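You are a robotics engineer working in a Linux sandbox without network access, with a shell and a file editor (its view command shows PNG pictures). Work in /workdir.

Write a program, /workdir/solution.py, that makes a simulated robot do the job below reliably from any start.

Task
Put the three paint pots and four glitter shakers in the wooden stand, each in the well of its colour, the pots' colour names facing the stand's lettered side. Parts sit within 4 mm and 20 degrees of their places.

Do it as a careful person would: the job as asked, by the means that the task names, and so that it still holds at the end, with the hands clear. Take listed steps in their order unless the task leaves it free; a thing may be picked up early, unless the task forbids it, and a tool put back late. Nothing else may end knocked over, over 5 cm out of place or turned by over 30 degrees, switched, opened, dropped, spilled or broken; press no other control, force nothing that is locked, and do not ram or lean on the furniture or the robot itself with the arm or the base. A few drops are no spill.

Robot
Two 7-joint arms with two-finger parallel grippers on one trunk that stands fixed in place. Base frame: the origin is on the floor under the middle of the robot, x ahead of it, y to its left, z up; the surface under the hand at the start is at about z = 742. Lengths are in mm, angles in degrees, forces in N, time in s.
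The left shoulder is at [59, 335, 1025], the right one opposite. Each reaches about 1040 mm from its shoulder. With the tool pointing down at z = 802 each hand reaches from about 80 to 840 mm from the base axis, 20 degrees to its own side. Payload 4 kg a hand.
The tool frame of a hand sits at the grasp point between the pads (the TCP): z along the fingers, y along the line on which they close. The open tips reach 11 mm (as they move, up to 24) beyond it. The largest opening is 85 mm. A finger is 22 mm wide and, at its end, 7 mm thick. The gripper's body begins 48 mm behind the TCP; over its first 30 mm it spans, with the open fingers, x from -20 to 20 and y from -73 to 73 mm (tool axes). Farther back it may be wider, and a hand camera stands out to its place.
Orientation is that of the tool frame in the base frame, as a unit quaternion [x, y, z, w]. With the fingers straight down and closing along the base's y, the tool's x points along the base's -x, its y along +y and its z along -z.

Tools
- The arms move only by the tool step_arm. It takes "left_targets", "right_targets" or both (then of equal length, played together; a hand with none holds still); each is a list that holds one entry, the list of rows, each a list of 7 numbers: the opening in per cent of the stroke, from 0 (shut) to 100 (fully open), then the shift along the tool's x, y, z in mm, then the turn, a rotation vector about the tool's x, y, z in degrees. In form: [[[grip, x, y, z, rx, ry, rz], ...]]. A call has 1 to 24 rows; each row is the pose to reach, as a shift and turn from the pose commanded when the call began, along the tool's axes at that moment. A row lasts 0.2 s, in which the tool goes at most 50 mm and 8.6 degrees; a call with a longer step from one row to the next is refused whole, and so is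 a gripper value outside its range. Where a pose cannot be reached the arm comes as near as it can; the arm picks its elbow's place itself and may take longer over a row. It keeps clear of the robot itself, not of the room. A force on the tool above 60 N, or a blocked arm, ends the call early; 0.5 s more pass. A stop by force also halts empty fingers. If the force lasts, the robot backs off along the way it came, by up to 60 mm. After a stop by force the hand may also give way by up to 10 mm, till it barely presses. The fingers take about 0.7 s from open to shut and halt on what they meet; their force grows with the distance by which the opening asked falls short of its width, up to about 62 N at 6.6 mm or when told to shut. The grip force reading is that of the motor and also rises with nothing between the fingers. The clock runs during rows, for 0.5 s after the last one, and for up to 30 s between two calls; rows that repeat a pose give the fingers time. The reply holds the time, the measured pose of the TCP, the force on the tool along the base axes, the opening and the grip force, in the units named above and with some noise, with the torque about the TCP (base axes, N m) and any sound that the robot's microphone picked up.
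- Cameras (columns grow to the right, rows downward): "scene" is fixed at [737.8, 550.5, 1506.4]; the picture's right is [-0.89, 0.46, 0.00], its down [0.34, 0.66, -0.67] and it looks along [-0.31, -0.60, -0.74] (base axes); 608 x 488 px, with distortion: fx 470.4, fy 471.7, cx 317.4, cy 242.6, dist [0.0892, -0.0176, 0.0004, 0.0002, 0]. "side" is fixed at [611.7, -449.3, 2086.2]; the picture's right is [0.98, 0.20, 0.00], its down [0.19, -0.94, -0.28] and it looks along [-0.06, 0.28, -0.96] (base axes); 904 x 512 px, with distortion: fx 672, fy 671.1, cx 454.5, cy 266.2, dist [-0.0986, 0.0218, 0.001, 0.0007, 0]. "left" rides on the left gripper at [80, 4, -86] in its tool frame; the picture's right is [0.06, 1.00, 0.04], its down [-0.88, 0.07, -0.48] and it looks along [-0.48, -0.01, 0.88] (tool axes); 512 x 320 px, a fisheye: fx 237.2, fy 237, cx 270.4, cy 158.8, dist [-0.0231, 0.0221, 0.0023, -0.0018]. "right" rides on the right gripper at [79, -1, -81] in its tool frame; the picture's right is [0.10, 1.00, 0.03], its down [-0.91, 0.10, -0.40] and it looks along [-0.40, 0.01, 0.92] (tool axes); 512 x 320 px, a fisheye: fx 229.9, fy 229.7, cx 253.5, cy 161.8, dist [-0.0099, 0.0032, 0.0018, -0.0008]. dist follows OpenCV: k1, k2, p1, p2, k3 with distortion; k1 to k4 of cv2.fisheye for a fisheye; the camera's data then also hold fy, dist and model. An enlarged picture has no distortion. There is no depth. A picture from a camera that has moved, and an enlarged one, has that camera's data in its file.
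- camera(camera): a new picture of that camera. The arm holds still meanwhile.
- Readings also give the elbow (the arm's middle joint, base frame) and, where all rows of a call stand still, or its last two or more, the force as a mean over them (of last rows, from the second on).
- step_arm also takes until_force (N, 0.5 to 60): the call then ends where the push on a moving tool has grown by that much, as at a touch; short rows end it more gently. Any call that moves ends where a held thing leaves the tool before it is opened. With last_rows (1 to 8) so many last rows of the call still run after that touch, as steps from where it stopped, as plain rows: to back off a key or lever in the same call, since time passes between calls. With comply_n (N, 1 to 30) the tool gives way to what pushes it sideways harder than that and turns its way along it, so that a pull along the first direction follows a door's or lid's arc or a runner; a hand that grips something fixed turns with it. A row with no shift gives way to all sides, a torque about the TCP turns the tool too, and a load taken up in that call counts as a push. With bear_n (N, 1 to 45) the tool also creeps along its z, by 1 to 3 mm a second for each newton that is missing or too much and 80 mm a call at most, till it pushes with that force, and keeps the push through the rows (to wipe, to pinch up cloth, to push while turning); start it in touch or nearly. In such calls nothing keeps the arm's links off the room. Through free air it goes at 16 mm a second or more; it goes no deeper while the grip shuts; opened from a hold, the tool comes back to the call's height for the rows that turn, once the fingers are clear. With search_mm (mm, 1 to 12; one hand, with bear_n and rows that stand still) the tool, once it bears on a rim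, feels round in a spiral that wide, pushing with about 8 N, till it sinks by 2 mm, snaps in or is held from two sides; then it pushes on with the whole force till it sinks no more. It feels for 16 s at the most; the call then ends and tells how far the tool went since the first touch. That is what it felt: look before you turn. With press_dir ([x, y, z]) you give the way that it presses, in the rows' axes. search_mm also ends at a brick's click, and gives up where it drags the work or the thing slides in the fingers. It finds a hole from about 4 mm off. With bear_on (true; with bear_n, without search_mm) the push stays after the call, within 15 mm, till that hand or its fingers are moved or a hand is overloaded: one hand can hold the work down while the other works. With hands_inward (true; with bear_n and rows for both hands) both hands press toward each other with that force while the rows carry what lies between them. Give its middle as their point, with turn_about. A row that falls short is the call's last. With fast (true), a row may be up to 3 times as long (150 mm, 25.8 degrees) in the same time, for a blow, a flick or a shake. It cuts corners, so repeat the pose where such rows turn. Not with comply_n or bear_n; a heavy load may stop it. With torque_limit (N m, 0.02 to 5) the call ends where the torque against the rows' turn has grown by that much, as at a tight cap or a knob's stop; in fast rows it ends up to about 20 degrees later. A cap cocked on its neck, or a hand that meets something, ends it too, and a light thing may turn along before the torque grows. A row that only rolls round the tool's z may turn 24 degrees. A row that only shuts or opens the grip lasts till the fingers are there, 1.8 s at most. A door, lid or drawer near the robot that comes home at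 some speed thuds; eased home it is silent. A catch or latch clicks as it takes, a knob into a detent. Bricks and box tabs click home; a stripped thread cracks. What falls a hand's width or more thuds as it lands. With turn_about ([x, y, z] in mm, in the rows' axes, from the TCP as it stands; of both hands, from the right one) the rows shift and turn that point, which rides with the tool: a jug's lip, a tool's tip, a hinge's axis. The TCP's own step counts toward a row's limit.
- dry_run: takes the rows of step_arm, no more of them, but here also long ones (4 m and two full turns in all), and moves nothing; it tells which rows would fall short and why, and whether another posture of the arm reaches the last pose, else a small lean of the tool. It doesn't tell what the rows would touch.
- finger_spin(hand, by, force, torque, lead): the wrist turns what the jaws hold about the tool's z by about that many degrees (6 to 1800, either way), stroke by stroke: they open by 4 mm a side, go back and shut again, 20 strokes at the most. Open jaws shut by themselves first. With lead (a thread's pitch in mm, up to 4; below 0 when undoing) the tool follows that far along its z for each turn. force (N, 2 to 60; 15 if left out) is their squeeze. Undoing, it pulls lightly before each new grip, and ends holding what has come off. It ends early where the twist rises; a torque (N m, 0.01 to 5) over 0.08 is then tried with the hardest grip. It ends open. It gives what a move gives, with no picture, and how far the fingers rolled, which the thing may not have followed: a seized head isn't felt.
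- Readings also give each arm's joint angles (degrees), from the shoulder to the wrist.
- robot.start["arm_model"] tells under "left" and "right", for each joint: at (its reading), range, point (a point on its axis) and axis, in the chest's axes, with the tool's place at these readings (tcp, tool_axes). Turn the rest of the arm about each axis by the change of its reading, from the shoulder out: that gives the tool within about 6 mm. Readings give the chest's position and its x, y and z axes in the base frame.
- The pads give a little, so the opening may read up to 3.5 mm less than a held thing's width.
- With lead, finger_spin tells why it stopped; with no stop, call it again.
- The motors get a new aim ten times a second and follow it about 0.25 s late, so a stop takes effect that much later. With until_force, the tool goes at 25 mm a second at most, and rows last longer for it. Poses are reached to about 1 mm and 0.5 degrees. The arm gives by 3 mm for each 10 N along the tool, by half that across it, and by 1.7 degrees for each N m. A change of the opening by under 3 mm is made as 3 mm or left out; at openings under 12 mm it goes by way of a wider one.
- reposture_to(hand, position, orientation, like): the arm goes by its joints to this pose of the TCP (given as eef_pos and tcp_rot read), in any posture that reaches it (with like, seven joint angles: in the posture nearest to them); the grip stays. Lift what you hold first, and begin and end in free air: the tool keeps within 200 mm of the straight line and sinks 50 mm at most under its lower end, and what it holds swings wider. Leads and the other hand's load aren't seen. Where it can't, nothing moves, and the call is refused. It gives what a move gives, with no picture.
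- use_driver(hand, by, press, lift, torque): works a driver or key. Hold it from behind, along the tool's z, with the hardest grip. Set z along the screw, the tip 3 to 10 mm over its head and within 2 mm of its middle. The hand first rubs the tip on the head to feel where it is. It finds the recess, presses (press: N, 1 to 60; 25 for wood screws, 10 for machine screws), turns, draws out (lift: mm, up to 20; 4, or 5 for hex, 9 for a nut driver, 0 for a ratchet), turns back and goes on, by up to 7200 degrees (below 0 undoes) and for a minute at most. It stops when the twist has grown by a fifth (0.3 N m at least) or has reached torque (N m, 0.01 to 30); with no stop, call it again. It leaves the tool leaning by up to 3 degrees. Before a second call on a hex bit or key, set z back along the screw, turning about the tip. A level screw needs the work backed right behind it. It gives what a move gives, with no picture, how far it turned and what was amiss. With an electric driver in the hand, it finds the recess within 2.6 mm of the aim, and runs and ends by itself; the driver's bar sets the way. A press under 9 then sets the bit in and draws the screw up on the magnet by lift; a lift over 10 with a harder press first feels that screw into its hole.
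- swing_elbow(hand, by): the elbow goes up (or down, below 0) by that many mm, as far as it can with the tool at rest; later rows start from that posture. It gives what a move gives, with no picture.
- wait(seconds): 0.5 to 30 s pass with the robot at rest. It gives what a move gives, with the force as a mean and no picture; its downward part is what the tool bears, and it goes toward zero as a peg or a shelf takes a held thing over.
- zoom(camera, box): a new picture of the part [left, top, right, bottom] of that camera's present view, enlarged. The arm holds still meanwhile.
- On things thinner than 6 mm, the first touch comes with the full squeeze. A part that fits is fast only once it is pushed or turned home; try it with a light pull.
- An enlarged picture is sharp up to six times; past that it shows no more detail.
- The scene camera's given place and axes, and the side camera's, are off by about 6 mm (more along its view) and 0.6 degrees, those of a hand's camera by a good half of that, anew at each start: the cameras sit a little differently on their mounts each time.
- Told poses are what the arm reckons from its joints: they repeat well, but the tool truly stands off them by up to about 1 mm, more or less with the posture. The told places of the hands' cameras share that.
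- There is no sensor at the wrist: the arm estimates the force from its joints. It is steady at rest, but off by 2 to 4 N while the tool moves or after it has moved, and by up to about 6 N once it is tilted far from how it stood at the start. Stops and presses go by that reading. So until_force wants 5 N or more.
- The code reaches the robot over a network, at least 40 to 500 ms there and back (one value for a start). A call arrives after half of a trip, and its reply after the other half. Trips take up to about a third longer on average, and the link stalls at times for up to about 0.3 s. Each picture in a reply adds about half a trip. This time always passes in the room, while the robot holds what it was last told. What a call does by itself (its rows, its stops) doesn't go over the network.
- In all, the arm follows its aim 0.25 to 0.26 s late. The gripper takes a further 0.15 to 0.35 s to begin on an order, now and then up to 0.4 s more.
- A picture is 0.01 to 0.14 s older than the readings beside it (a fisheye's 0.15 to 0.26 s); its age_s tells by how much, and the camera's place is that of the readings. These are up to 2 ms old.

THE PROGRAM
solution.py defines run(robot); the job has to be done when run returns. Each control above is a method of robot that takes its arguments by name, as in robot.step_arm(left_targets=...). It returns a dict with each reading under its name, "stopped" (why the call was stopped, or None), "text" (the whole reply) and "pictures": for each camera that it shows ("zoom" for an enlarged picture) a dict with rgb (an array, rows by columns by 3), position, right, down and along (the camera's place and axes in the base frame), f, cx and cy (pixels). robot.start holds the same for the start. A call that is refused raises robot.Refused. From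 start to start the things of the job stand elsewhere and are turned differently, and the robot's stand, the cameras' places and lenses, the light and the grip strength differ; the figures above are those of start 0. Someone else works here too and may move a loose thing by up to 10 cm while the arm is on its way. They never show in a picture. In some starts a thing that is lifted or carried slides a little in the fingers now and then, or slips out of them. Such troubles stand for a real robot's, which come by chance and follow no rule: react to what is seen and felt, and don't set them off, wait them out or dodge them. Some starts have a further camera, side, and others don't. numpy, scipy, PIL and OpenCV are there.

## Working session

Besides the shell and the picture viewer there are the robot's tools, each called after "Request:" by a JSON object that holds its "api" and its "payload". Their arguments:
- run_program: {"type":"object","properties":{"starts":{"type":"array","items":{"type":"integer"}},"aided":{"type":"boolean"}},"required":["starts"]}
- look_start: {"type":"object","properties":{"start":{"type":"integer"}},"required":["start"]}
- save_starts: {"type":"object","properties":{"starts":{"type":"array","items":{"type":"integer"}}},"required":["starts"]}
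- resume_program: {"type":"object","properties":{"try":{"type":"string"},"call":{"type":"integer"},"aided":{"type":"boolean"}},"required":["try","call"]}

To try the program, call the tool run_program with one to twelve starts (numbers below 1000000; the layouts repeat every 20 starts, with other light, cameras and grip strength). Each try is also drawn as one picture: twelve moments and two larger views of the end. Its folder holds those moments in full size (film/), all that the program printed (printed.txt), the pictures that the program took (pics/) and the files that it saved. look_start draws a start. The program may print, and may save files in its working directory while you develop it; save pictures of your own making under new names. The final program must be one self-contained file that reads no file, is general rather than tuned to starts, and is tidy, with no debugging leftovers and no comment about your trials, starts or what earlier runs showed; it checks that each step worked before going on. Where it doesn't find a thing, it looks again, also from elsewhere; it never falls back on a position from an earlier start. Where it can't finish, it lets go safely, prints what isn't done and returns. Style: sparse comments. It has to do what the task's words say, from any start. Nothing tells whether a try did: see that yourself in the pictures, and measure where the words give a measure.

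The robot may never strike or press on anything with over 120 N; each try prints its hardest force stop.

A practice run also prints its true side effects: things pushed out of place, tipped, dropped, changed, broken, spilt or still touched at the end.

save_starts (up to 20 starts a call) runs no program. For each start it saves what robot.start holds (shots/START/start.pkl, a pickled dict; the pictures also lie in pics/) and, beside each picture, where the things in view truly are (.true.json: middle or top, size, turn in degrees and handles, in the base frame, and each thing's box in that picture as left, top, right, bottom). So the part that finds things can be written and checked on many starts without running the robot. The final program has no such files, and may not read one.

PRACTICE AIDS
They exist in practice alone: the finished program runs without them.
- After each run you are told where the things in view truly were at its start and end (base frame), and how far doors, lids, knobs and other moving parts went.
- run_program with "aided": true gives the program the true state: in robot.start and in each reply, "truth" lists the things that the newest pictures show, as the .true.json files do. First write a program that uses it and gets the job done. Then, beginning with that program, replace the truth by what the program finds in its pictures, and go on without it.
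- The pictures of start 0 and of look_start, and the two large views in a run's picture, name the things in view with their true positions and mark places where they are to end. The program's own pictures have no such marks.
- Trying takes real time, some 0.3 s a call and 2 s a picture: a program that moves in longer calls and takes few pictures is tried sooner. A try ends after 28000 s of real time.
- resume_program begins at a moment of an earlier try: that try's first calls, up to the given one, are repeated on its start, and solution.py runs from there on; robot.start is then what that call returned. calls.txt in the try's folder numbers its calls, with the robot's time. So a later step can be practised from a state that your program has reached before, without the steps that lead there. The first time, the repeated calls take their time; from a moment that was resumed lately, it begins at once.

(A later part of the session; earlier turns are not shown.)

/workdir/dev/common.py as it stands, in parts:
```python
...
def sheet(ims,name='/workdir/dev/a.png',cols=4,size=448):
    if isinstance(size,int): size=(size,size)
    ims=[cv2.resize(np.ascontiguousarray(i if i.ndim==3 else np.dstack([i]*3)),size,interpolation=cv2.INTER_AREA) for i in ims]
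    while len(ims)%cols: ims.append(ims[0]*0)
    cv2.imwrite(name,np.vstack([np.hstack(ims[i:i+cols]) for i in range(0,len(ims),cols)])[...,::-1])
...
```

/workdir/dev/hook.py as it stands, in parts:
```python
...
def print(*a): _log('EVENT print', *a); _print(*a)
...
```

View /workdir/dev/a.png

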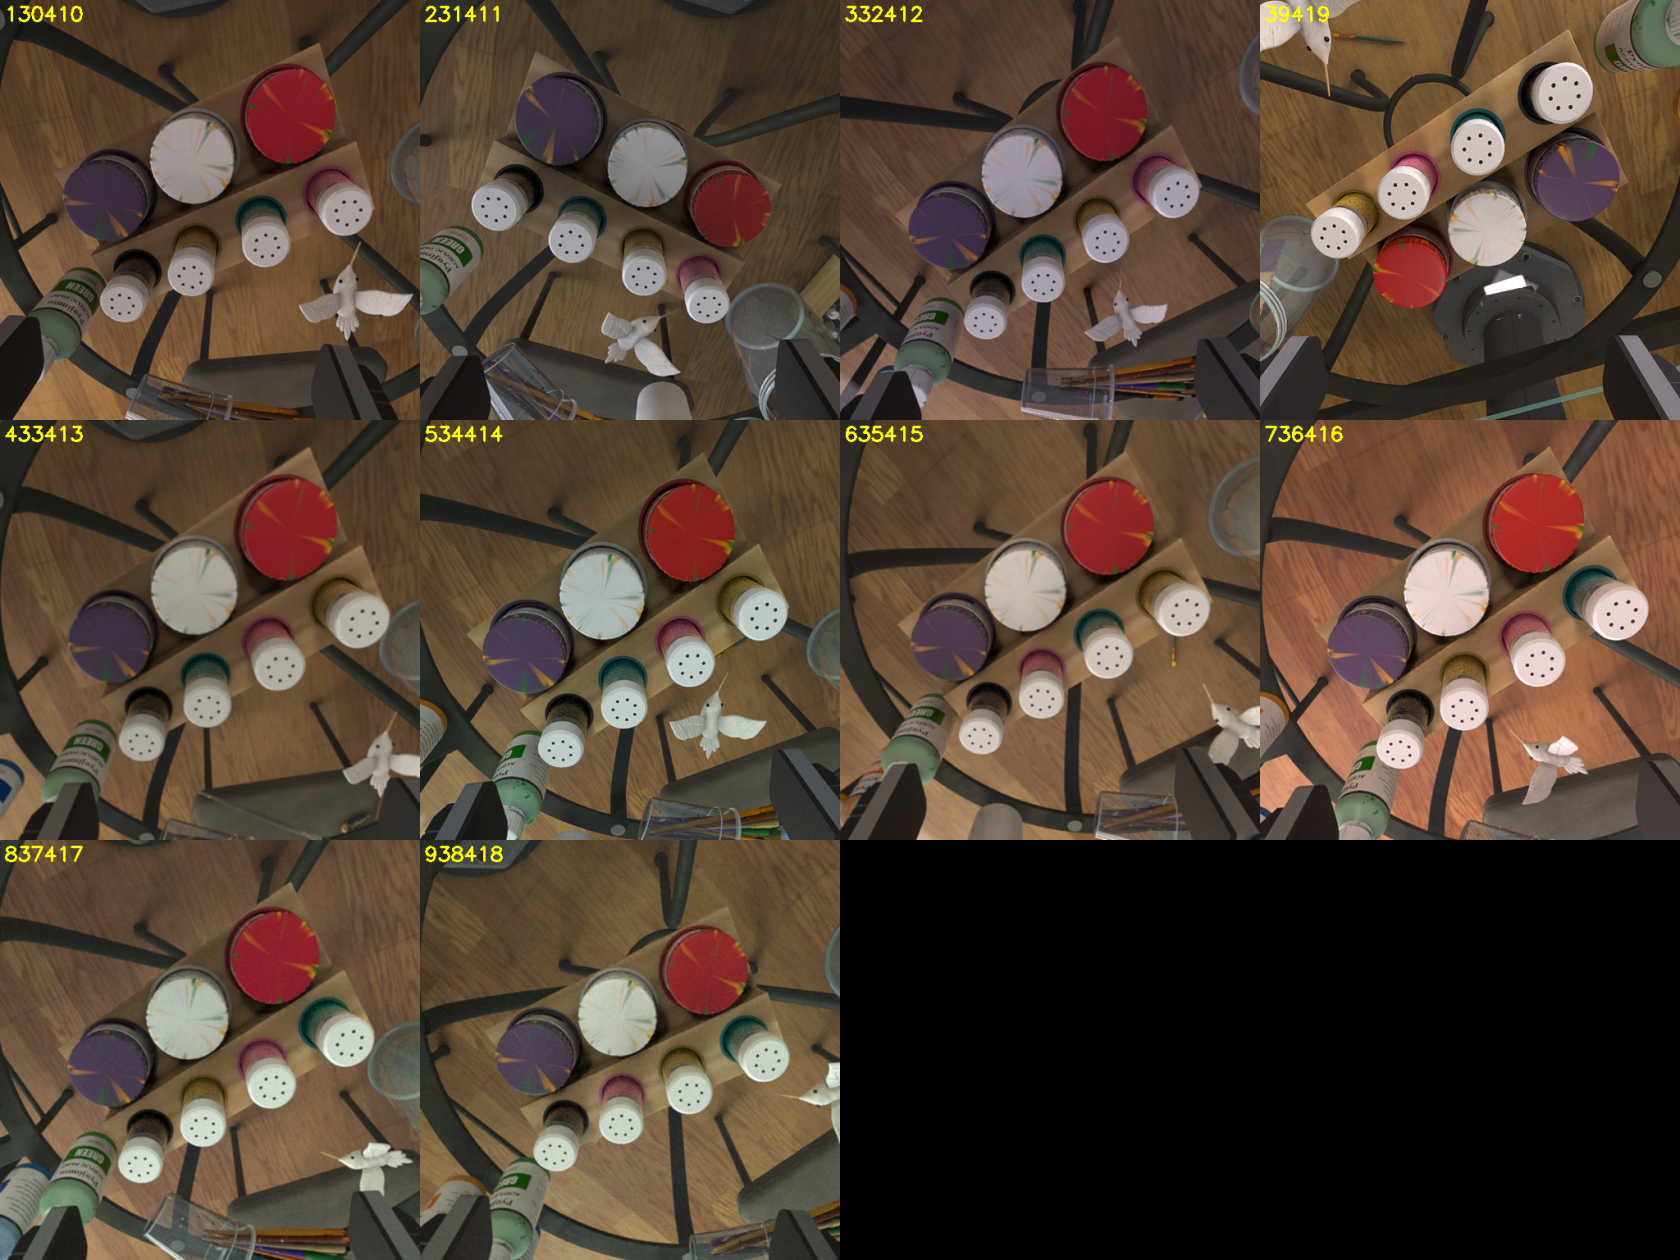

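```bash
cd /workdir; cmp solution.py runs/019_start39419/solution.py && echo same; grep -nE "open\(|pickle|truth|imwrite|savez|print\(|import " solution.py; cat dev/src/1*.py dev/src/2*.py
```

```text
same
9:import itertools
10:from contextlib import suppress
11:from copy import copy
12:from dataclasses import dataclass, field, replace
14:import cv2
15:import numpy as np
16:from scipy import ndimage
17:from scipy.optimize import least_squares, linear_sum_assignment, minimize
18:from scipy.spatial import Delaunay
19:from scipy.spatial.transform import Rotation
1364:                print(f'Looking again: {reason}')
1370:            print(f'Not done: the {kind.name} for well {wells_for(kind).index(well) + 1} from the left of its row.')
"""Puts three paint pots and four glitter shakers into the wells of their colours.

The hand cameras survey the table in stereo pairs, which gives a height map, the stand
and the parts. Each part is then moved with a grasp that is clear at both ends, and is
looked at before the grip, in the hand and in its well. Any surprise starts a new survey;
a part that has fallen over is stood up again.
Lengths are in mm and angles in degrees; a pose is (x, y, z, yaw, pitch).
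"""
import itertools
from contextlib import suppress
from copy import copy
from dataclasses import dataclass, field, replace

import cv2
import numpy as np
from scipy import ndimage
from scipy.optimize import least_squares, linear_sum_assignment, minimize
from scipy.spatial import Delaunay
from scipy.spatial.transform import Rotation

HANDS = ('left', 'right')
SIDE = {'left': 1, 'right': -1}
LEVEL, UP = np.eye(3)[:2], np.eye(3)[2]
CELL, CORNER, GRID = 2., np.array([100., -720.]), (460, 720)
LOWEST, HIGHEST = 640., 1020.


@dataclass(frozen=True)
class Kind:
    """Nominal sizes of a part and its well; the stand's measured scale applies to all."""
    name: str
    radius: float
    height: float
    rim: float
    floor: float
    grips: tuple


POT = Kind('pot', radius=30, height=53, rim=34.8, floor=8, grips=(31, 21))
SHAKER = Kind('shaker', radius=16, height=78, rim=20.3, floor=26, grips=(34, 22))
WELLS = [(POT, x, -28) for x in (-75, 0, 75)] + [(SHAKER, x, 35) for x in (-84, -28, 28, 84)]
HALF_LENGTH = 114
TIERS = {POT: (-63, 7, 23.5), SHAKER: (7, 63, 50)}  # from y, to y, height


class Trouble(Exception):
    """Something is not as it was seen or planned."""


def wells_for(kind):
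    return [i for i, well in enumerate(WELLS) if well[0] is kind]


def wrap(angle):
    return (angle + 180) % 360 - 180


def length(v):
    return np.linalg.norm(v, axis=-1)


def unit(v):
    return v / length(v)[..., None]


def heading(angle):
    a = np.radians(angle)
    return np.stack([np.cos(a), np.sin(a), np.zeros_like(a)], -1)


def bearing(v):
    return np.degrees(np.arctan2(v[..., 1], v[..., 0]))


def spin(rotvec):
    return cv2.Rodrigues(np.radians(rotvec))[0]


def lattice(*axes):
    return np.stack(np.meshgrid(*axes, indexing='ij'), -1)


def cells(points):
    index = np.rint((points[..., :2] - CORNER) / CELL).astype(int)
    return index[..., 0].clip(0, GRID[0] - 1), index[..., 1].clip(0, GRID[1] - 1)


def maximise(score, x, steps):
    simplex = np.vstack([np.zeros(len(steps)), np.eye(len(steps))])
    best = minimize(lambda u: -score(x + u @ steps), simplex[0], method='Nelder-Mead',
                    options={'initial_simplex': simplex, 'xatol': .06, 'fatol': 1})
    return x + best.x @ steps, -best.fun


PLACES = lattice(np.arange(GRID[0]), np.arange(GRID[1])) * CELL + CORNER


# ---------------------------------------------------------------- the gripper's shape

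def pointing(yaw, pitch):
    p = np.radians(pitch)[..., None]
    return heading(yaw) * np.sin(p) - UP * np.cos(p)


def tool_axes(yaw, pitch):
    return spin([0., 0., yaw]) @ spin([0., -pitch, 0.]) * [-1, 1, -1]


def tip_depth(opening):
    return np.sqrt(57.15 ** 2 - (opening / 2 - 4.9) ** 2) - 32.4


def finger_boxes(opening):
    t, h = tip_depth(opening), opening / 2
    links = ((11, h, h + 7, t - 38, t), (8, h, h + 13, t - 38, t - 7), (14, h, h + 21, t - 50, t - 36),
             (19, h, max(h + 31, 52), t - 75, t - 43), (20, 0, max(h + 32, 68), t - 110, t - 60))
    return [((-x, x), (s * y0, s * y1), (z0, z1)) for s in (-1, 1) for x, y0, y1, z0, z1 in links]


def hand_points(opening):
    body = [((-38, 38), (-42, 42), (-140, -80)), ((-55, -28), (-20, 20), (-115, -70)),
            ((38, 98), (-15, 15), (-120, -80)), ((30, 74), (-47, 47), (-170, -122))]
    points = []
    for box in finger_boxes(opening) + body:
        block = lattice(*[np.linspace(a, b, int(abs(b - a) / 7) + 2) for a, b in box])
        skin = np.ones(block.shape[:3], bool)
        skin[1:-1, :, :-1] = False
        points.append(block[skin])
    return np.vstack(points)


WRIST_POINTS = (heading(np.arange(0, 360, 15.)) * 66 - UP * np.arange(185, 380, 14)[:, None, None]).reshape(-1, 3)


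# ---------------------------------------------------------------- pictures and depth

HUE_WEIGHTS = 2.5 * np.eye(3) - .6


class View:
    """An enlarged picture of a hand camera, with the fingers masked out."""

    def __init__(self, picture, hand, tcp, axes, opening):
        self.hand, self.image = hand, np.uint16(np.sqrt(picture['rgb'], dtype=np.float32) * 4096)
        self.f, self.centre = picture['f'], np.array([picture['cx'], picture['cy']])
        self.told = np.array(picture['position']), np.array([picture[k] for k in ('right', 'down', 'along')]).T
        self.position, self.axes = self.told
        self.free = np.ones(self.image.shape[:2], np.uint8)
        for box in finger_boxes(opening):
            self.hide(lattice(*box) @ axes.T + tcp)
        self.free = np.uint8(cv2.distanceTransform(self.free, cv2.DIST_L2, 3) > .04 * self.f)

    def hide(self, corners):
        cv2.fillConvexPoly(self.free, cv2.convexHull(self.project(corners.reshape(-1, 3)).astype(np.int32)), 0)

    def correct(self, error):
        self.position = self.told[0] + self.told[1] @ error[:3]
        self.axes = self.told[1] @ spin(error[3:])

    def project(self, points):
        local = (points - self.position) @ self.axes
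        return local[..., :2] / np.maximum(local[..., 2:], 5) * self.f + self.centre

    def rays(self, pixels):
        return unit(np.c_[(pixels - self.centre) / self.f, np.ones(len(pixels))])

    def sample(self, points):
        """Colours at these points, and which of them the picture shows."""
        shape = points.shape[:-1]
        pixels = self.project(points).astype(np.float32).reshape(shape[0], -1, 2)
        colours = cv2.remap(self.image, pixels, None, cv2.INTER_LINEAR, borderMode=cv2.BORDER_REPLICATE)
        seen = cv2.remap(self.free, pixels, None, cv2.INTER_NEAREST)
        return colours.reshape(*shape, 3) / np.float32(256), seen.reshape(shape) > 0


def views_of(views, point, count):
    showing = [v for v in views if v.sample(point[None])[1][0]]
    return sorted(showing, key=lambda v: length(v.position - point))[:count]


def median_colour(samples):
    colours = np.vstack([colour[seen] for colour, seen in samples] + [np.full((1, 3), 128)])
    return np.median(colours, axis=0)


def colour_gap(a, b):
    d = np.log(a + 20) - np.log(b + 20)
    return np.hypot(length(d - d.mean()), .5 * d.mean())


def calibrate(views):
    """Mounting errors of both cameras: those that make the rays to matched features meet."""
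    sift = cv2.SIFT_create(900, contrastThreshold=.012, enable_precise_upscale=True)
    features = {}
    for i, view in enumerate(views):
        grey = np.uint8((cv2.cvtColor(view.image, cv2.COLOR_RGB2GRAY) / 4096) ** 2 + .5)
        keys, codes = sift.detectAndCompute(grey, view.free)
        if len(keys) > 2:
            features[i] = view.rays(np.array([k.pt for k in keys])), np.sqrt(codes / codes.sum(1, keepdims=True))
    matches = []
    for i, j in itertools.combinations(features, 2):
        if 45 < length(views[i].position - views[j].position) < 450:
            for best, second in cv2.BFMatcher().knnMatch(features[i][1], features[j][1], k=2):
                if best.distance < .75 * second.distance:
                    matches.append((i, j, features[i][0][best.queryIdx], features[j][0][best.trainIdx]))
    if len(matches) < 100:
        raise Trouble('the pictures show too little detail')
    first, other, first_ray, other_ray = map(np.array, zip(*matches))

    def misses(x):
        for view in views:
            view.correct(x[:6] if view.hand == 'left' else x[6:])
        places, axes = np.array([v.position for v in views]), np.array([v.axes for v in views])
        a, b = np.einsum('nij,nj->ni', axes[first], first_ray), np.einsum('nij,nj->ni', axes[other], other_ray)
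        base, normal = places[other] - places[first], np.cross(a, b)
        far_a, far_b = ((np.cross(base, ray) * normal).sum(1) / length(normal) ** 2 for ray in (b, a))
        return (base * unit(normal)).sum(1) / np.hypot(far_a, far_b) * 1000, places[first, 2] + a[:, 2] * far_a

    x, spread = np.zeros(12), np.tile([4, 4, 4, .4, .4, .4], 2)
    for gate in (25, 8, 4):
        miss, z = misses(x)
        keep = (abs(miss) < gate) & (z > -80) & (z < HIGHEST)
        x = least_squares(lambda u: np.r_[misses(u)[0][keep], u / spread], x,
                          loss='cauchy', f_scale=gate / 5, x_scale=spread).x
    return {'left': x[:6], 'right': x[6:]}


def stereo_points(a, b, focal=260, size=640, span=80):
    along = unit(b.position - a.position)
    across = unit(np.cross(-UP, along))
    steps = (np.arange(size) - size / 2) / focal
    rays = lattice(steps, steps, [1.])[:, :, 0] @ np.array([across, along, np.cross(along, across)])
    (left, in_left), (right, in_right) = (v.sample(v.position + rays * 300) for v in (a, b))
    right *= left[in_left & in_right].mean() / right[in_left & in_right].mean()
    pair = [np.pad((image * seen[..., None]).clip(0, 255).astype(np.uint8), ((24, 24), (span, 0), (0, 0)))
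            for image, seen in ((left, in_left), (right, in_right))]
    matcher = cv2.StereoSGBM_create(0, span, 5, P1=300, P2=2400, disp12MaxDiff=1, preFilterCap=31, uniquenessRatio=12,
                                    speckleWindowSize=40, speckleRange=1, mode=cv2.STEREO_SGBM_MODE_HH)
    strips = [[image[row:row + size // 4 + 48] for image in pair] for row in range(0, size, size // 4)]
    shift = np.vstack([matcher.compute(*strip)[24:-24, span:] for strip in strips]) / 16
    in_left, in_right = (cv2.erode(seen.astype(np.uint8), np.ones((7, 7))) > 0 for seen in (in_left, in_right))
    i, j = np.nonzero(in_left & (shift > 12))
    both = in_right[i, np.maximum(0, j - shift[i, j].astype(int))]
    i, j = i[both], j[both]
    return a.position + rays[i, j] * (length(b.position - a.position) * focal / shift[i, j])[:, None]


def height_map(pairs):
    """Height of the topmost surface in each cell on which two stereo pairs agree."""
    shape = (*GRID, int((HIGHEST - LOWEST) / 4))
    votes, clouds = np.zeros(shape, np.uint8), []
    for a, b in pairs:
        points = stereo_points(a, b)
        index = np.rint((points - [*CORNER, LOWEST]) / [CELL, CELL, 4]).astype(int)
        inside = ((index > 0) & (index < np.array(shape) - 1)).all(1)
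        seen = np.zeros(shape, bool)
        for (i, j), k in itertools.product(((0, 0), (1, 0), (-1, 0), (0, 1), (0, -1)), (-1, 0, 1)):
            seen[tuple((index[inside] + [i, j, k]).T)] = True
        votes += seen
        clouds.append((np.float32(points[inside, 2] - LOWEST), np.int16(index[inside].T)))
    peak, total, count = np.zeros((3, *GRID), np.float32)
    for z, (i, j, k) in clouds:
        z *= votes[i, j, k] >= 2
        np.maximum.at(peak, (i, j), z)
    for z, (i, j, _) in clouds:
        on_top = z > np.maximum(peak[i, j] - 12, 0)
        np.add.at(total, (i, j), z * on_top)
        np.add.at(count, (i, j), on_top)
    return cv2.medianBlur(np.float32(LOWEST + total / np.maximum(count, 1)), 3)


def edge_steps(view, points, normals, gap):
    """Colour steps across an outline, with hue weighing more than brightness."""
    colours, seen = view.sample(points[..., None, :] + normals[:, None] * gap * np.linspace(-.9, .9, 6)[:, None])
    steps = np.einsum('...kc,k->...c', colours, np.repeat([-1 / 3, 1 / 3], 3))
    return steps @ HUE_WEIGHTS * seen.all(-1)[..., None], seen.all(-1)


def contrast(steps):
    return 1 - 30 / (length(steps) + 30)


def edge_score(views, points, normals, gap, near_weight=1.):
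    """Mean contrast, from 0 to 1, across an outline; leading axes of points are alternatives."""
    total = count = 0
    for view in views:
        steps, seen = edge_steps(view, points, normals, gap)
        weight = seen * np.where(((view.position - points) * normals).sum(-1) > 0, near_weight, 1)
        total, count = total + (weight * contrast(steps)).sum(-1), count + weight.sum(-1)
    return total / np.maximum(count, 18)
```

```bash
cd /workdir; cat dev/src/3*.py dev/src/4*.py
```

```text
# ---------------------------------------------------------------- the stand

STAND_FITS = .33


@dataclass
class Stand:
    """The lettered side, with the low tier, lies toward the stand's own -y."""
    x: float
    y: float
    yaw: float
    scale: float
    top: float
    stretch: float

    def z(self, height):
        return self.top + (height - TIERS[SHAKER][2]) * self.stretch

    def size(self, kind):
        return np.array([kind.radius * self.scale, kind.radius * self.scale, kind.height * self.stretch])

    def world(self, local):
        local = np.asarray(local, float)
        points = local @ spin([0., 0., self.yaw]).T * self.scale + [self.x, self.y, 0]
        points[..., 2] = self.z(local[..., 2])
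        return points

    def seat(self, well):
        """Where the middle of a part's top is when the part sits in this well."""
        kind, x, y = WELLS[well]
        return self.world([x, y, kind.floor + kind.height])

    def heights(self, places, margin=0):
        x, y = np.moveaxis((places - [self.x, self.y]) @ spin([0., 0., self.yaw])[:2, :2] / self.scale, -1, 0)
        heights = np.zeros(x.shape)
        for y0, y1, height in TIERS.values():
            heights[(abs(x) < HALF_LENGTH + margin) & (y > y0 - margin) & (y < y1 + margin)] = self.z(height)
        return heights

    def covers(self, point):
        return self.heights(point[None, :2]).any()


def side_points(kind, stand, top, angles, heights):
    foot = top - UP * kind.height * stand.stretch
    return foot + heading(angles) * (kind.radius + .3) * stand.scale + heights[:, None, None] * stand.stretch * UP


def without_parts(view, stand, tops):
    """The picture with the parts masked out that are in or over these wells."""
    view = copy(view)
    view.free = view.free.copy()
    for well, top in tops.items():
        kind = WELLS[well][0]
        outline = side_points(kind, stand, top, np.arange(0, 360, 6.), np.array([0, kind.height]))
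        view.hide(np.maximum(outline, [-np.inf, -np.inf, stand.z(TIERS[kind][2])]))
    return view


def stand_outline():
    points, normals = [], []
    for kind, x, y in WELLS:
        ring = heading(np.linspace(0, 360, int(kind.rim), endpoint=False))
        points.append(ring * kind.rim + [x, y, TIERS[kind][2]])
        normals.append(ring)
    for y0, y1, z in TIERS.values():
        for x in (-HALF_LENGTH, HALF_LENGTH):
            points.append(np.linspace([x, y0 + 5, z], [x, y1 - 5, z], 10))
            normals.append(heading(np.zeros(10)))
    for y, z in (TIERS[POT][::2], TIERS[SHAKER][::2], TIERS[SHAKER][1:]):
        points.append(np.linspace([5 - HALF_LENGTH, y, z], [HALF_LENGTH - 5, y, z], 20))
        normals.append(heading(np.full(20, 90.)))
    return np.vstack(points), np.vstack(normals)


def fit_stand(views, stand, gaps, free=range(6), stiffness=0.):
    points, normals = stand_outline()
    units, start = np.array([1, 1, .6, .012, 1.5, .05]), np.array(list(vars(stand).values()))

    def merit(x, gap):
        fit = edge_score(views, Stand(*x).world(points), normals @ spin([0., 0., x[2]]).T, gap)
        return fit - stiffness * length((x - start) / units)

    x, score = start, 0
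    for gap in gaps:
        x, score = maximise(lambda u: merit(u, gap), x, np.diag(units)[list(free)] * gap / 2)
    return Stand(*x), score


def guess_stand(heights, filled):
    """Best match of the height map with the two tiers and with the parts in the filled wells."""
    coarse = heights[::2, ::2]
    offsets = lattice(*[np.arange(-38, 39) * 2 * CELL] * 2)
    levels = [z for z in np.arange(LOWEST + 70, HIGHEST - 140, 5) if (abs(coarse - z) < 5).sum() > 300]
    best = (-1, Stand(*CORNER, 0, 1, LOWEST, 1))
    for yaw in range(0, 360, 8):
        x, y = np.moveaxis(offsets @ spin([0., 0., yaw])[:2, :2], -1, 0)
        holes = [np.hypot(x - u, y - v) <= kind.rim - 5 for kind, u, v in WELLS]
        solid = ~np.any(holes, 0) & (abs(x) < HALF_LENGTH)
        low, high = (solid & (y > y0) & (y < y1) for y0, y1, _ in TIERS.values())
        around = ndimage.binary_dilation(high, iterations=7) & ~ndimage.binary_dilation(high, iterations=3)
        layers = {TIERS[SHAKER][2]: high / high.sum() - around / around.sum(), TIERS[POT][2]: low / low.sum()}
        for well in filled:
            height = WELLS[well][0].floor + WELLS[well][0].height
            layers[height] = layers.get(height, 0) + holes[well] / holes[well].sum() / 3
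        for top in levels:
            stand = Stand(0, 0, yaw, 1, top, 1)
            match = sum(cv2.filter2D(np.float32(abs(coarse - stand.z(h)) < 5), -1, layers[h]) for h in layers)
            if match.max() > best[0]:
                stand.x, stand.y = PLACES[::2, ::2][np.unravel_index(match.argmax(), match.shape)]
                best = match.max(), stand
    return best[1]


def find_stand(views, heights, last):
    """Looks for the stand where the last scene had it, then everywhere."""
    filled = last.seated() if last else []
    for everywhere in (False, True) if last else (True,):
        guess = guess_stand(heights, filled) if everywhere else last.stand
        if last:
            guess = replace(last.stand, x=guess.x, y=guess.y, yaw=guess.yaw)
        near = [without_parts(view, guess, {well: guess.seat(well) for well in filled})
                for view in views_of(views, guess.world([0, 0, 40]), 10)]
        stand, score = fit_stand(near, guess, (6, 3, 1.5), range(3 if last else 6))
        if score > STAND_FITS:
            return stand
    raise Trouble('the stand was not found')


def well_colour(views, stand, well):
    kind, x, y = WELLS[well]
    rim = stand.world(heading(np.arange(0, 360, 10.)) * (kind.rim - 1.8) + [x, y, TIERS[kind][2]])
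    return median_colour(v.sample(rim) for v in views_of(views, rim.mean(0), 4))


# ---------------------------------------------------------------- the parts

POSE_FITS = .45


@dataclass
class Part:
    """top is the middle of the lid or cap, axis points from the foot to it, front is where a colour name faces."""
    kind: Kind
    top: np.ndarray
    colour: np.ndarray
    bands: np.ndarray
    axis: np.ndarray = field(default_factory=UP.copy)
    front: float = None


def shape_heights(stand, parts, places, margin=0):
    heights = stand.heights(places, margin)
    for part in parts:
        radius, lean = part.kind.radius * stand.scale, length(part.axis[:2])
        for down in np.linspace(10 * lean, part.kind.height * stand.stretch - 10 * lean, 1 + 5 * (lean > 0)):
            x, y, z = part.top - part.axis * down
            heights = np.maximum(heights, (length(places - [x, y]) < radius + margin) * (z + radius * lean))
    return heights


def top_score(views, kind, scale, centres, gap):
    """How well a lid's outline, or a cap's ring of seven holes, fits at these centres."""
    ring = heading(np.arange(0, 360, 6.))
    if kind is POT:
        return edge_score(views, centres[..., None, :] + ring * (kind.radius - .2) * scale, ring, gap, .15)
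    radii = kind.radius / 2 * scale + np.array([-.5, 0, .5]) * gap
    total = 0
    for view in views:
        grey = view.sample(centres[..., None, None, :] + ring[:, None] * radii[:, None])[0].mean((-2, -1))
        power = abs(np.fft.rfft(grey)) ** 2
        total = total + power[..., 7::7].sum(-1) / (power[..., 2:].sum(-1) + 2e-4 * power[..., 0] + 1)
    return total / len(views)


def fit_top(views, kind, scale, centre, spans):
    """Best place of an upright part's top within centre +- spans, and its score."""
    spans = np.array(spans, float)
    steps = lattice(*[np.linspace(-1, 1, 2 * int(length(s) / 1.5) + 3) for s in spans]).reshape(-1, len(spans))
    centres = centre + steps @ spans
    centre = centres[top_score(views, kind, scale, centres, 2.2).argmax()]
    return maximise(lambda c: top_score(views, kind, scale, c, 1.2), centre, unit(spans) * .6)


def part_colour(views, kind, stand, top):
    if kind is POT:
        lid = top + heading(np.arange(0, 360, 15.)) * np.array([8, 16, 22])[:, None, None]
        return median_colour(v.sample(lid) for v in views)
    slanted = [v for v in views if unit(v.position - top)[2] < .97] or views
    return median_colour(v.sample(side_points(kind, stand, top, bearing(v.position - top) + np.arange(-40, 41, 10.),
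                                              np.arange(12, 48, 3.))) for v in slanted)


def side_colours(view, kind, stand, middles, axes, columns=3):
    """Log colours on the side of a part in any pose, in rows from its foot to its top."""
    across = unit(np.cross(axes, view.position - middles))
    frame = np.stack(np.broadcast_arrays(np.cross(across, axes), across, axes), -2)[..., None, :, :]
    side = heading(np.linspace(-30, 30, columns)) + np.linspace(-.47, .47, 24)[:, None, None] * UP
    return np.log(view.sample(middles[..., None, None, :] + side * stand.size(kind) @ frame)[0] + 20)


def outline_contrast(view, kind, stand, middles, axes, gap):
    sight = unit(view.position - middles)
    across = unit(np.cross(axes, sight))
    away = np.cross(axes, across) * np.sign((sight * axes).sum(-1, keepdims=True))
    half = np.r_[heading(np.linspace(-80, 80, 11)) + UP / 2, np.linspace([0, 1, -.45], [0, 1, .45], 14)]
    outline = np.r_[half, -half] * stand.size(kind) @ np.stack(np.broadcast_arrays(away, across, axes), -2)
    outward = unit(np.cross(np.cross(sight[..., None, :], outline), sight[..., None, :]))
    (inside, _), (outside, seen) = (view.sample(middles[..., None, :] + outline + outward * d) for d in (-gap, gap))
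    return (contrast((inside - outside) @ HUE_WEIGHTS) * seen).mean(-1)


def band_colours(views, kind, stand, top):
    slanted = sorted(views, key=lambda v: unit(v.position - top)[2])[:len(views) // 2 + 1]
    middle = top - UP * kind.height * stand.stretch / 2
    return np.median([side_colours(v, kind, stand, middle, UP).mean(-2) for v in slanted], axis=0)


def lid_shows(views, scale, top):
    ring = heading(np.arange(0, 360, 6.))
    steps = np.mean([edge_steps(v, top + ring * POT.radius * scale, ring, 3)[0] for v in views], 0)
    return np.percentile(steps @ unit(steps.mean(0)), 25) > 8


def top_guesses(heights, stand, kind):
    distance = length(lattice(*[np.arange(-24, 25) * CELL] * 2)) - kind.radius * stand.scale
    disc, around = distance < 2, (distance > 8) & (distance < 16)
    guesses = []
    for well in wells_for(kind):
        seat = stand.seat(well)
        if np.median(abs(heights - seat[2])[length(PLACES - seat[:2]) < kind.radius]) < 16:
            guesses.append((seat, 4))
    level = stand.z(kind.height)
    fill = cv2.filter2D(np.float32(abs(heights - level + 4) < 15), -1, disc / disc.sum() - around / around.sum())
    fill[stand.heights(PLACES, margin=8) > 0] = 0
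    while fill.max() > .2 and len(guesses) < 16:
        place = PLACES[np.unravel_index(fill.argmax(), GRID)]
        fill[length(PLACES - place) < 1.2 * kind.radius] = 0
        guesses.append((np.r_[place, level], 9))
    return guesses


def find_parts(views, heights, stand, colours):
    """Upright parts on the table or in the stand, by the well of their colour."""
    parts = {}
    for kind in (POT, SHAKER):
        found, wells = [], wells_for(kind)
        for guess, span in top_guesses(heights, stand, kind):
            near = views_of(views, guess, 8)
            if not near or any(length(guess - part.top) < 1.5 * kind.radius for part in found):
                continue
            top, score = fit_top(near, kind, stand.scale, guess, np.diag([span, span, 4]))
            if lid_shows(near, stand.scale, top) if kind is POT else score > .35:
                looks = [of(views_of(views, top, 14), kind, stand, top) for of in (part_colour, band_colours)]
                found.append(Part(kind, top + UP * np.clip(guess[2] - top[2], -3, 3), *looks))
        gaps = np.array([[colour_gap(part.colour, colours[well]) for part in found] for well in wells])
        parts.update({wells[i]: found[j] for i, j in zip(*linear_sum_assignment(gaps))})
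    return parts


def pose_score(views, part, stand, middles, axes, gap):
    """How well a part's outline and its bands of colour fit in these poses."""
    total = 0
    for view in views:
        bands = side_colours(view, part.kind, stand, middles, axes).mean(-2)
        outline = outline_contrast(view, part.kind, stand, middles, axes, gap)
        d = bands - part.bands
        seen, known = (np.gradient(b, axis=-2).reshape(*b.shape[:-2], -1) for b in (bands, part.bands))
        likeness = seen @ unit(known) / (length(seen) + .05)
        total = total + outline + .5 * likeness - 1.5 * length(d - .85 * d.mean((-2, -1), keepdims=True)).mean(-1)
    return total / len(views)


def fit_pose(views, part, stand, middle, axis, may_tilt=False):
    def merit(x, gap):
        return pose_score(views, part, stand, x[:3], unit(x[3:]), gap) - ((x[2] - middle[2]) / 30) ** 2

    x, steps = np.r_[middle, axis], np.diag([1, 1, 1, .04, .04, .04])
    free = [0, 1, 2, 3, 4, 5] if may_tilt else [0, 1, 3, 4] if abs(axis[2]) < .01 else [0, 1]
    for gap in (3.5, 2):
        x, score = maximise(lambda u: merit(u, gap), x, steps[free] * gap)
    axis = unit(x[3:])
    return replace(part, top=x[:3] + axis * stand.size(part.kind)[2] / 2, axis=axis, front=None), score


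def search_pose(views, part, stand, surface):
    """The pose in which a known part fits best under one of these surface points, and its score."""
    near, (radius, _, height) = views_of(views, surface.mean(0), 8), stand.size(part.kind)
    on_stand = (stand.heights(surface[:, :2]) > 0).mean() > .2
    guesses = []
    for tilt in np.radians(np.arange(0, 181, 22.5 if on_stand else 90)):
        sin, cos = np.sin(tilt) + 1e-6, abs(np.cos(tilt)) + 1e-6
        z = (surface[:, 2] - min(radius / sin, height / 2 / cos)) * on_stand
        middles = np.c_[surface[:, :2], np.maximum(z, stand.z(0) + radius * sin + height / 2 * cos)]
        for axis in heading(np.linspace(0, 360, int(24 * sin) or 1, endpoint=False)) * sin + UP * np.cos(tilt):
            scores = pose_score(near[::2], part, stand, middles, axis, 4)
            guesses.append((scores.max(), middles[scores.argmax()], axis))
    guesses = guesses[:1] + sorted(guesses[1:], key=lambda guess: -guess[0])[:6]
    return max((fit_pose(near, part, stand, *guess[1:], on_stand) for guess in guesses), key=lambda fit: fit[1])


def with_ribs_on_top(views, pot, stand):
    """Only the lid's ribs tell the ends of a lying white pot apart."""
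    foot = pot.top - pot.axis * stand.size(POT)[2]
    sides = [side_colours(v, POT, stand, (pot.top + foot) / 2, pot.axis, 21) for v in views_of(views, foot, 8)]
    ribs = np.median(abs(np.diff(sides, 2, axis=2)), axis=2).mean((0, 2))
    return pot if ribs[-3:-1].sum() > ribs[1:3].sum() else replace(pot, top=foot, axis=-pot.axis)


def find_fallen(views, heights, stand, parts, last):
    """Parts that have left their places since the last scene and no longer stand upright."""
    settled = {well: part for well, part in parts.items() if length(part.top - stand.seat(well)) < 6
               or well in last.parts and length(part.top - last.parts[well].top) < 6}
    fallen, surface = {}, np.dstack([PLACES, heights])[::2, ::2]
    for well in last.known.keys() - settled:
        expected = np.maximum(last.clutter, shape_heights(stand, {**settled, **fallen}.values(), PLACES, 6))
        blobs = ndimage.label(ndimage.binary_opening(heights > expected + 12, np.ones((5, 5))))[0][::2, ::2]
        areas = np.bincount(blobs[blobs > 0], minlength=1)
        fits = [search_pose(views, last.known[well], stand, surface[blobs == i])
                for i in np.argsort(-areas)[:5] if 15 < areas[i] < 2000]
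        part, score = max(fits, key=lambda fit: fit[1], default=(None, 0))
        if score > POSE_FITS and (well not in parts or part.axis[2] < .97):
            lying_pot = part.kind is POT and abs(part.axis[2]) < .7
            fallen[well] = with_ribs_on_top(views, part, stand) if lying_pot else part
    return fallen
```

```bash
cd /workdir/dev; python3 - <<'E'
import glob,re
from common import *
ims=[]
for r in ('018_start23403','019_start736416'):
    L=[l.split()[3] for l in open(f'/workdir/runs/{r}/calls.txt')]
    s=''.join('z' if c.startswith('zoom') else 's' for c in L)
    st=[m.start() for m in re.finditer(r'(zzs{1,2}){17}zz',s)]
    n=s[:st[1]].count('z'); print(r,st,n,s[st[1]-22:st[1]])
    F=sorted(glob.glob(f'/workdir/runs/{r}/pics/*_zoom.png'),key=lambda f:(len(f),f))
    for k in (n-2,n-1,n+36,n+37,n+38):
        i=cv2.imread(F[k]); cv2.putText(i,f'{r[9:]} {k-n}',(5,25),0,.8,(0,255,255),2); ims.append(i[...,::-1])
sheet(ims,cols=5,size=320)
E
```

```text
018_start23403 [4, 137] 60 sszszszsszszssszssssss
019_start736416 [3, 173] 72 szszsszsszsszsssssssss
```

View /workdir/dev/a.png

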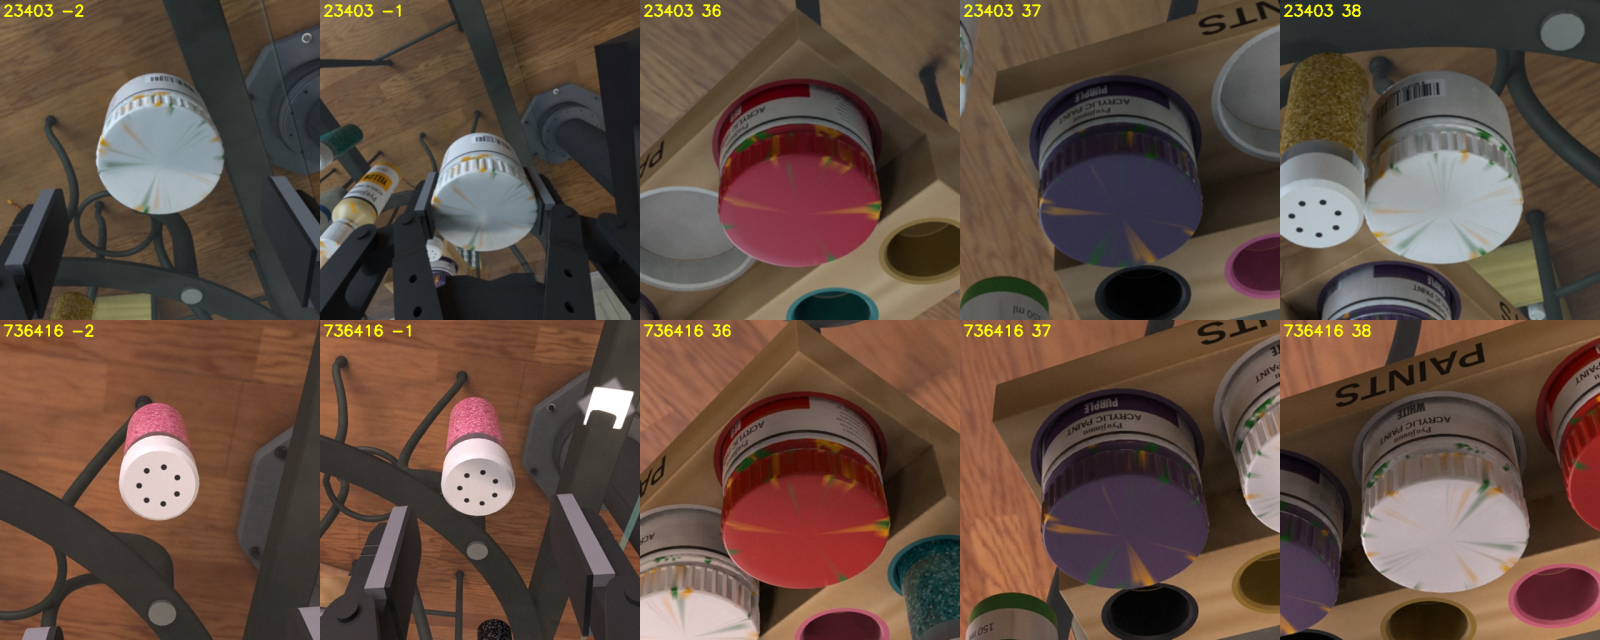

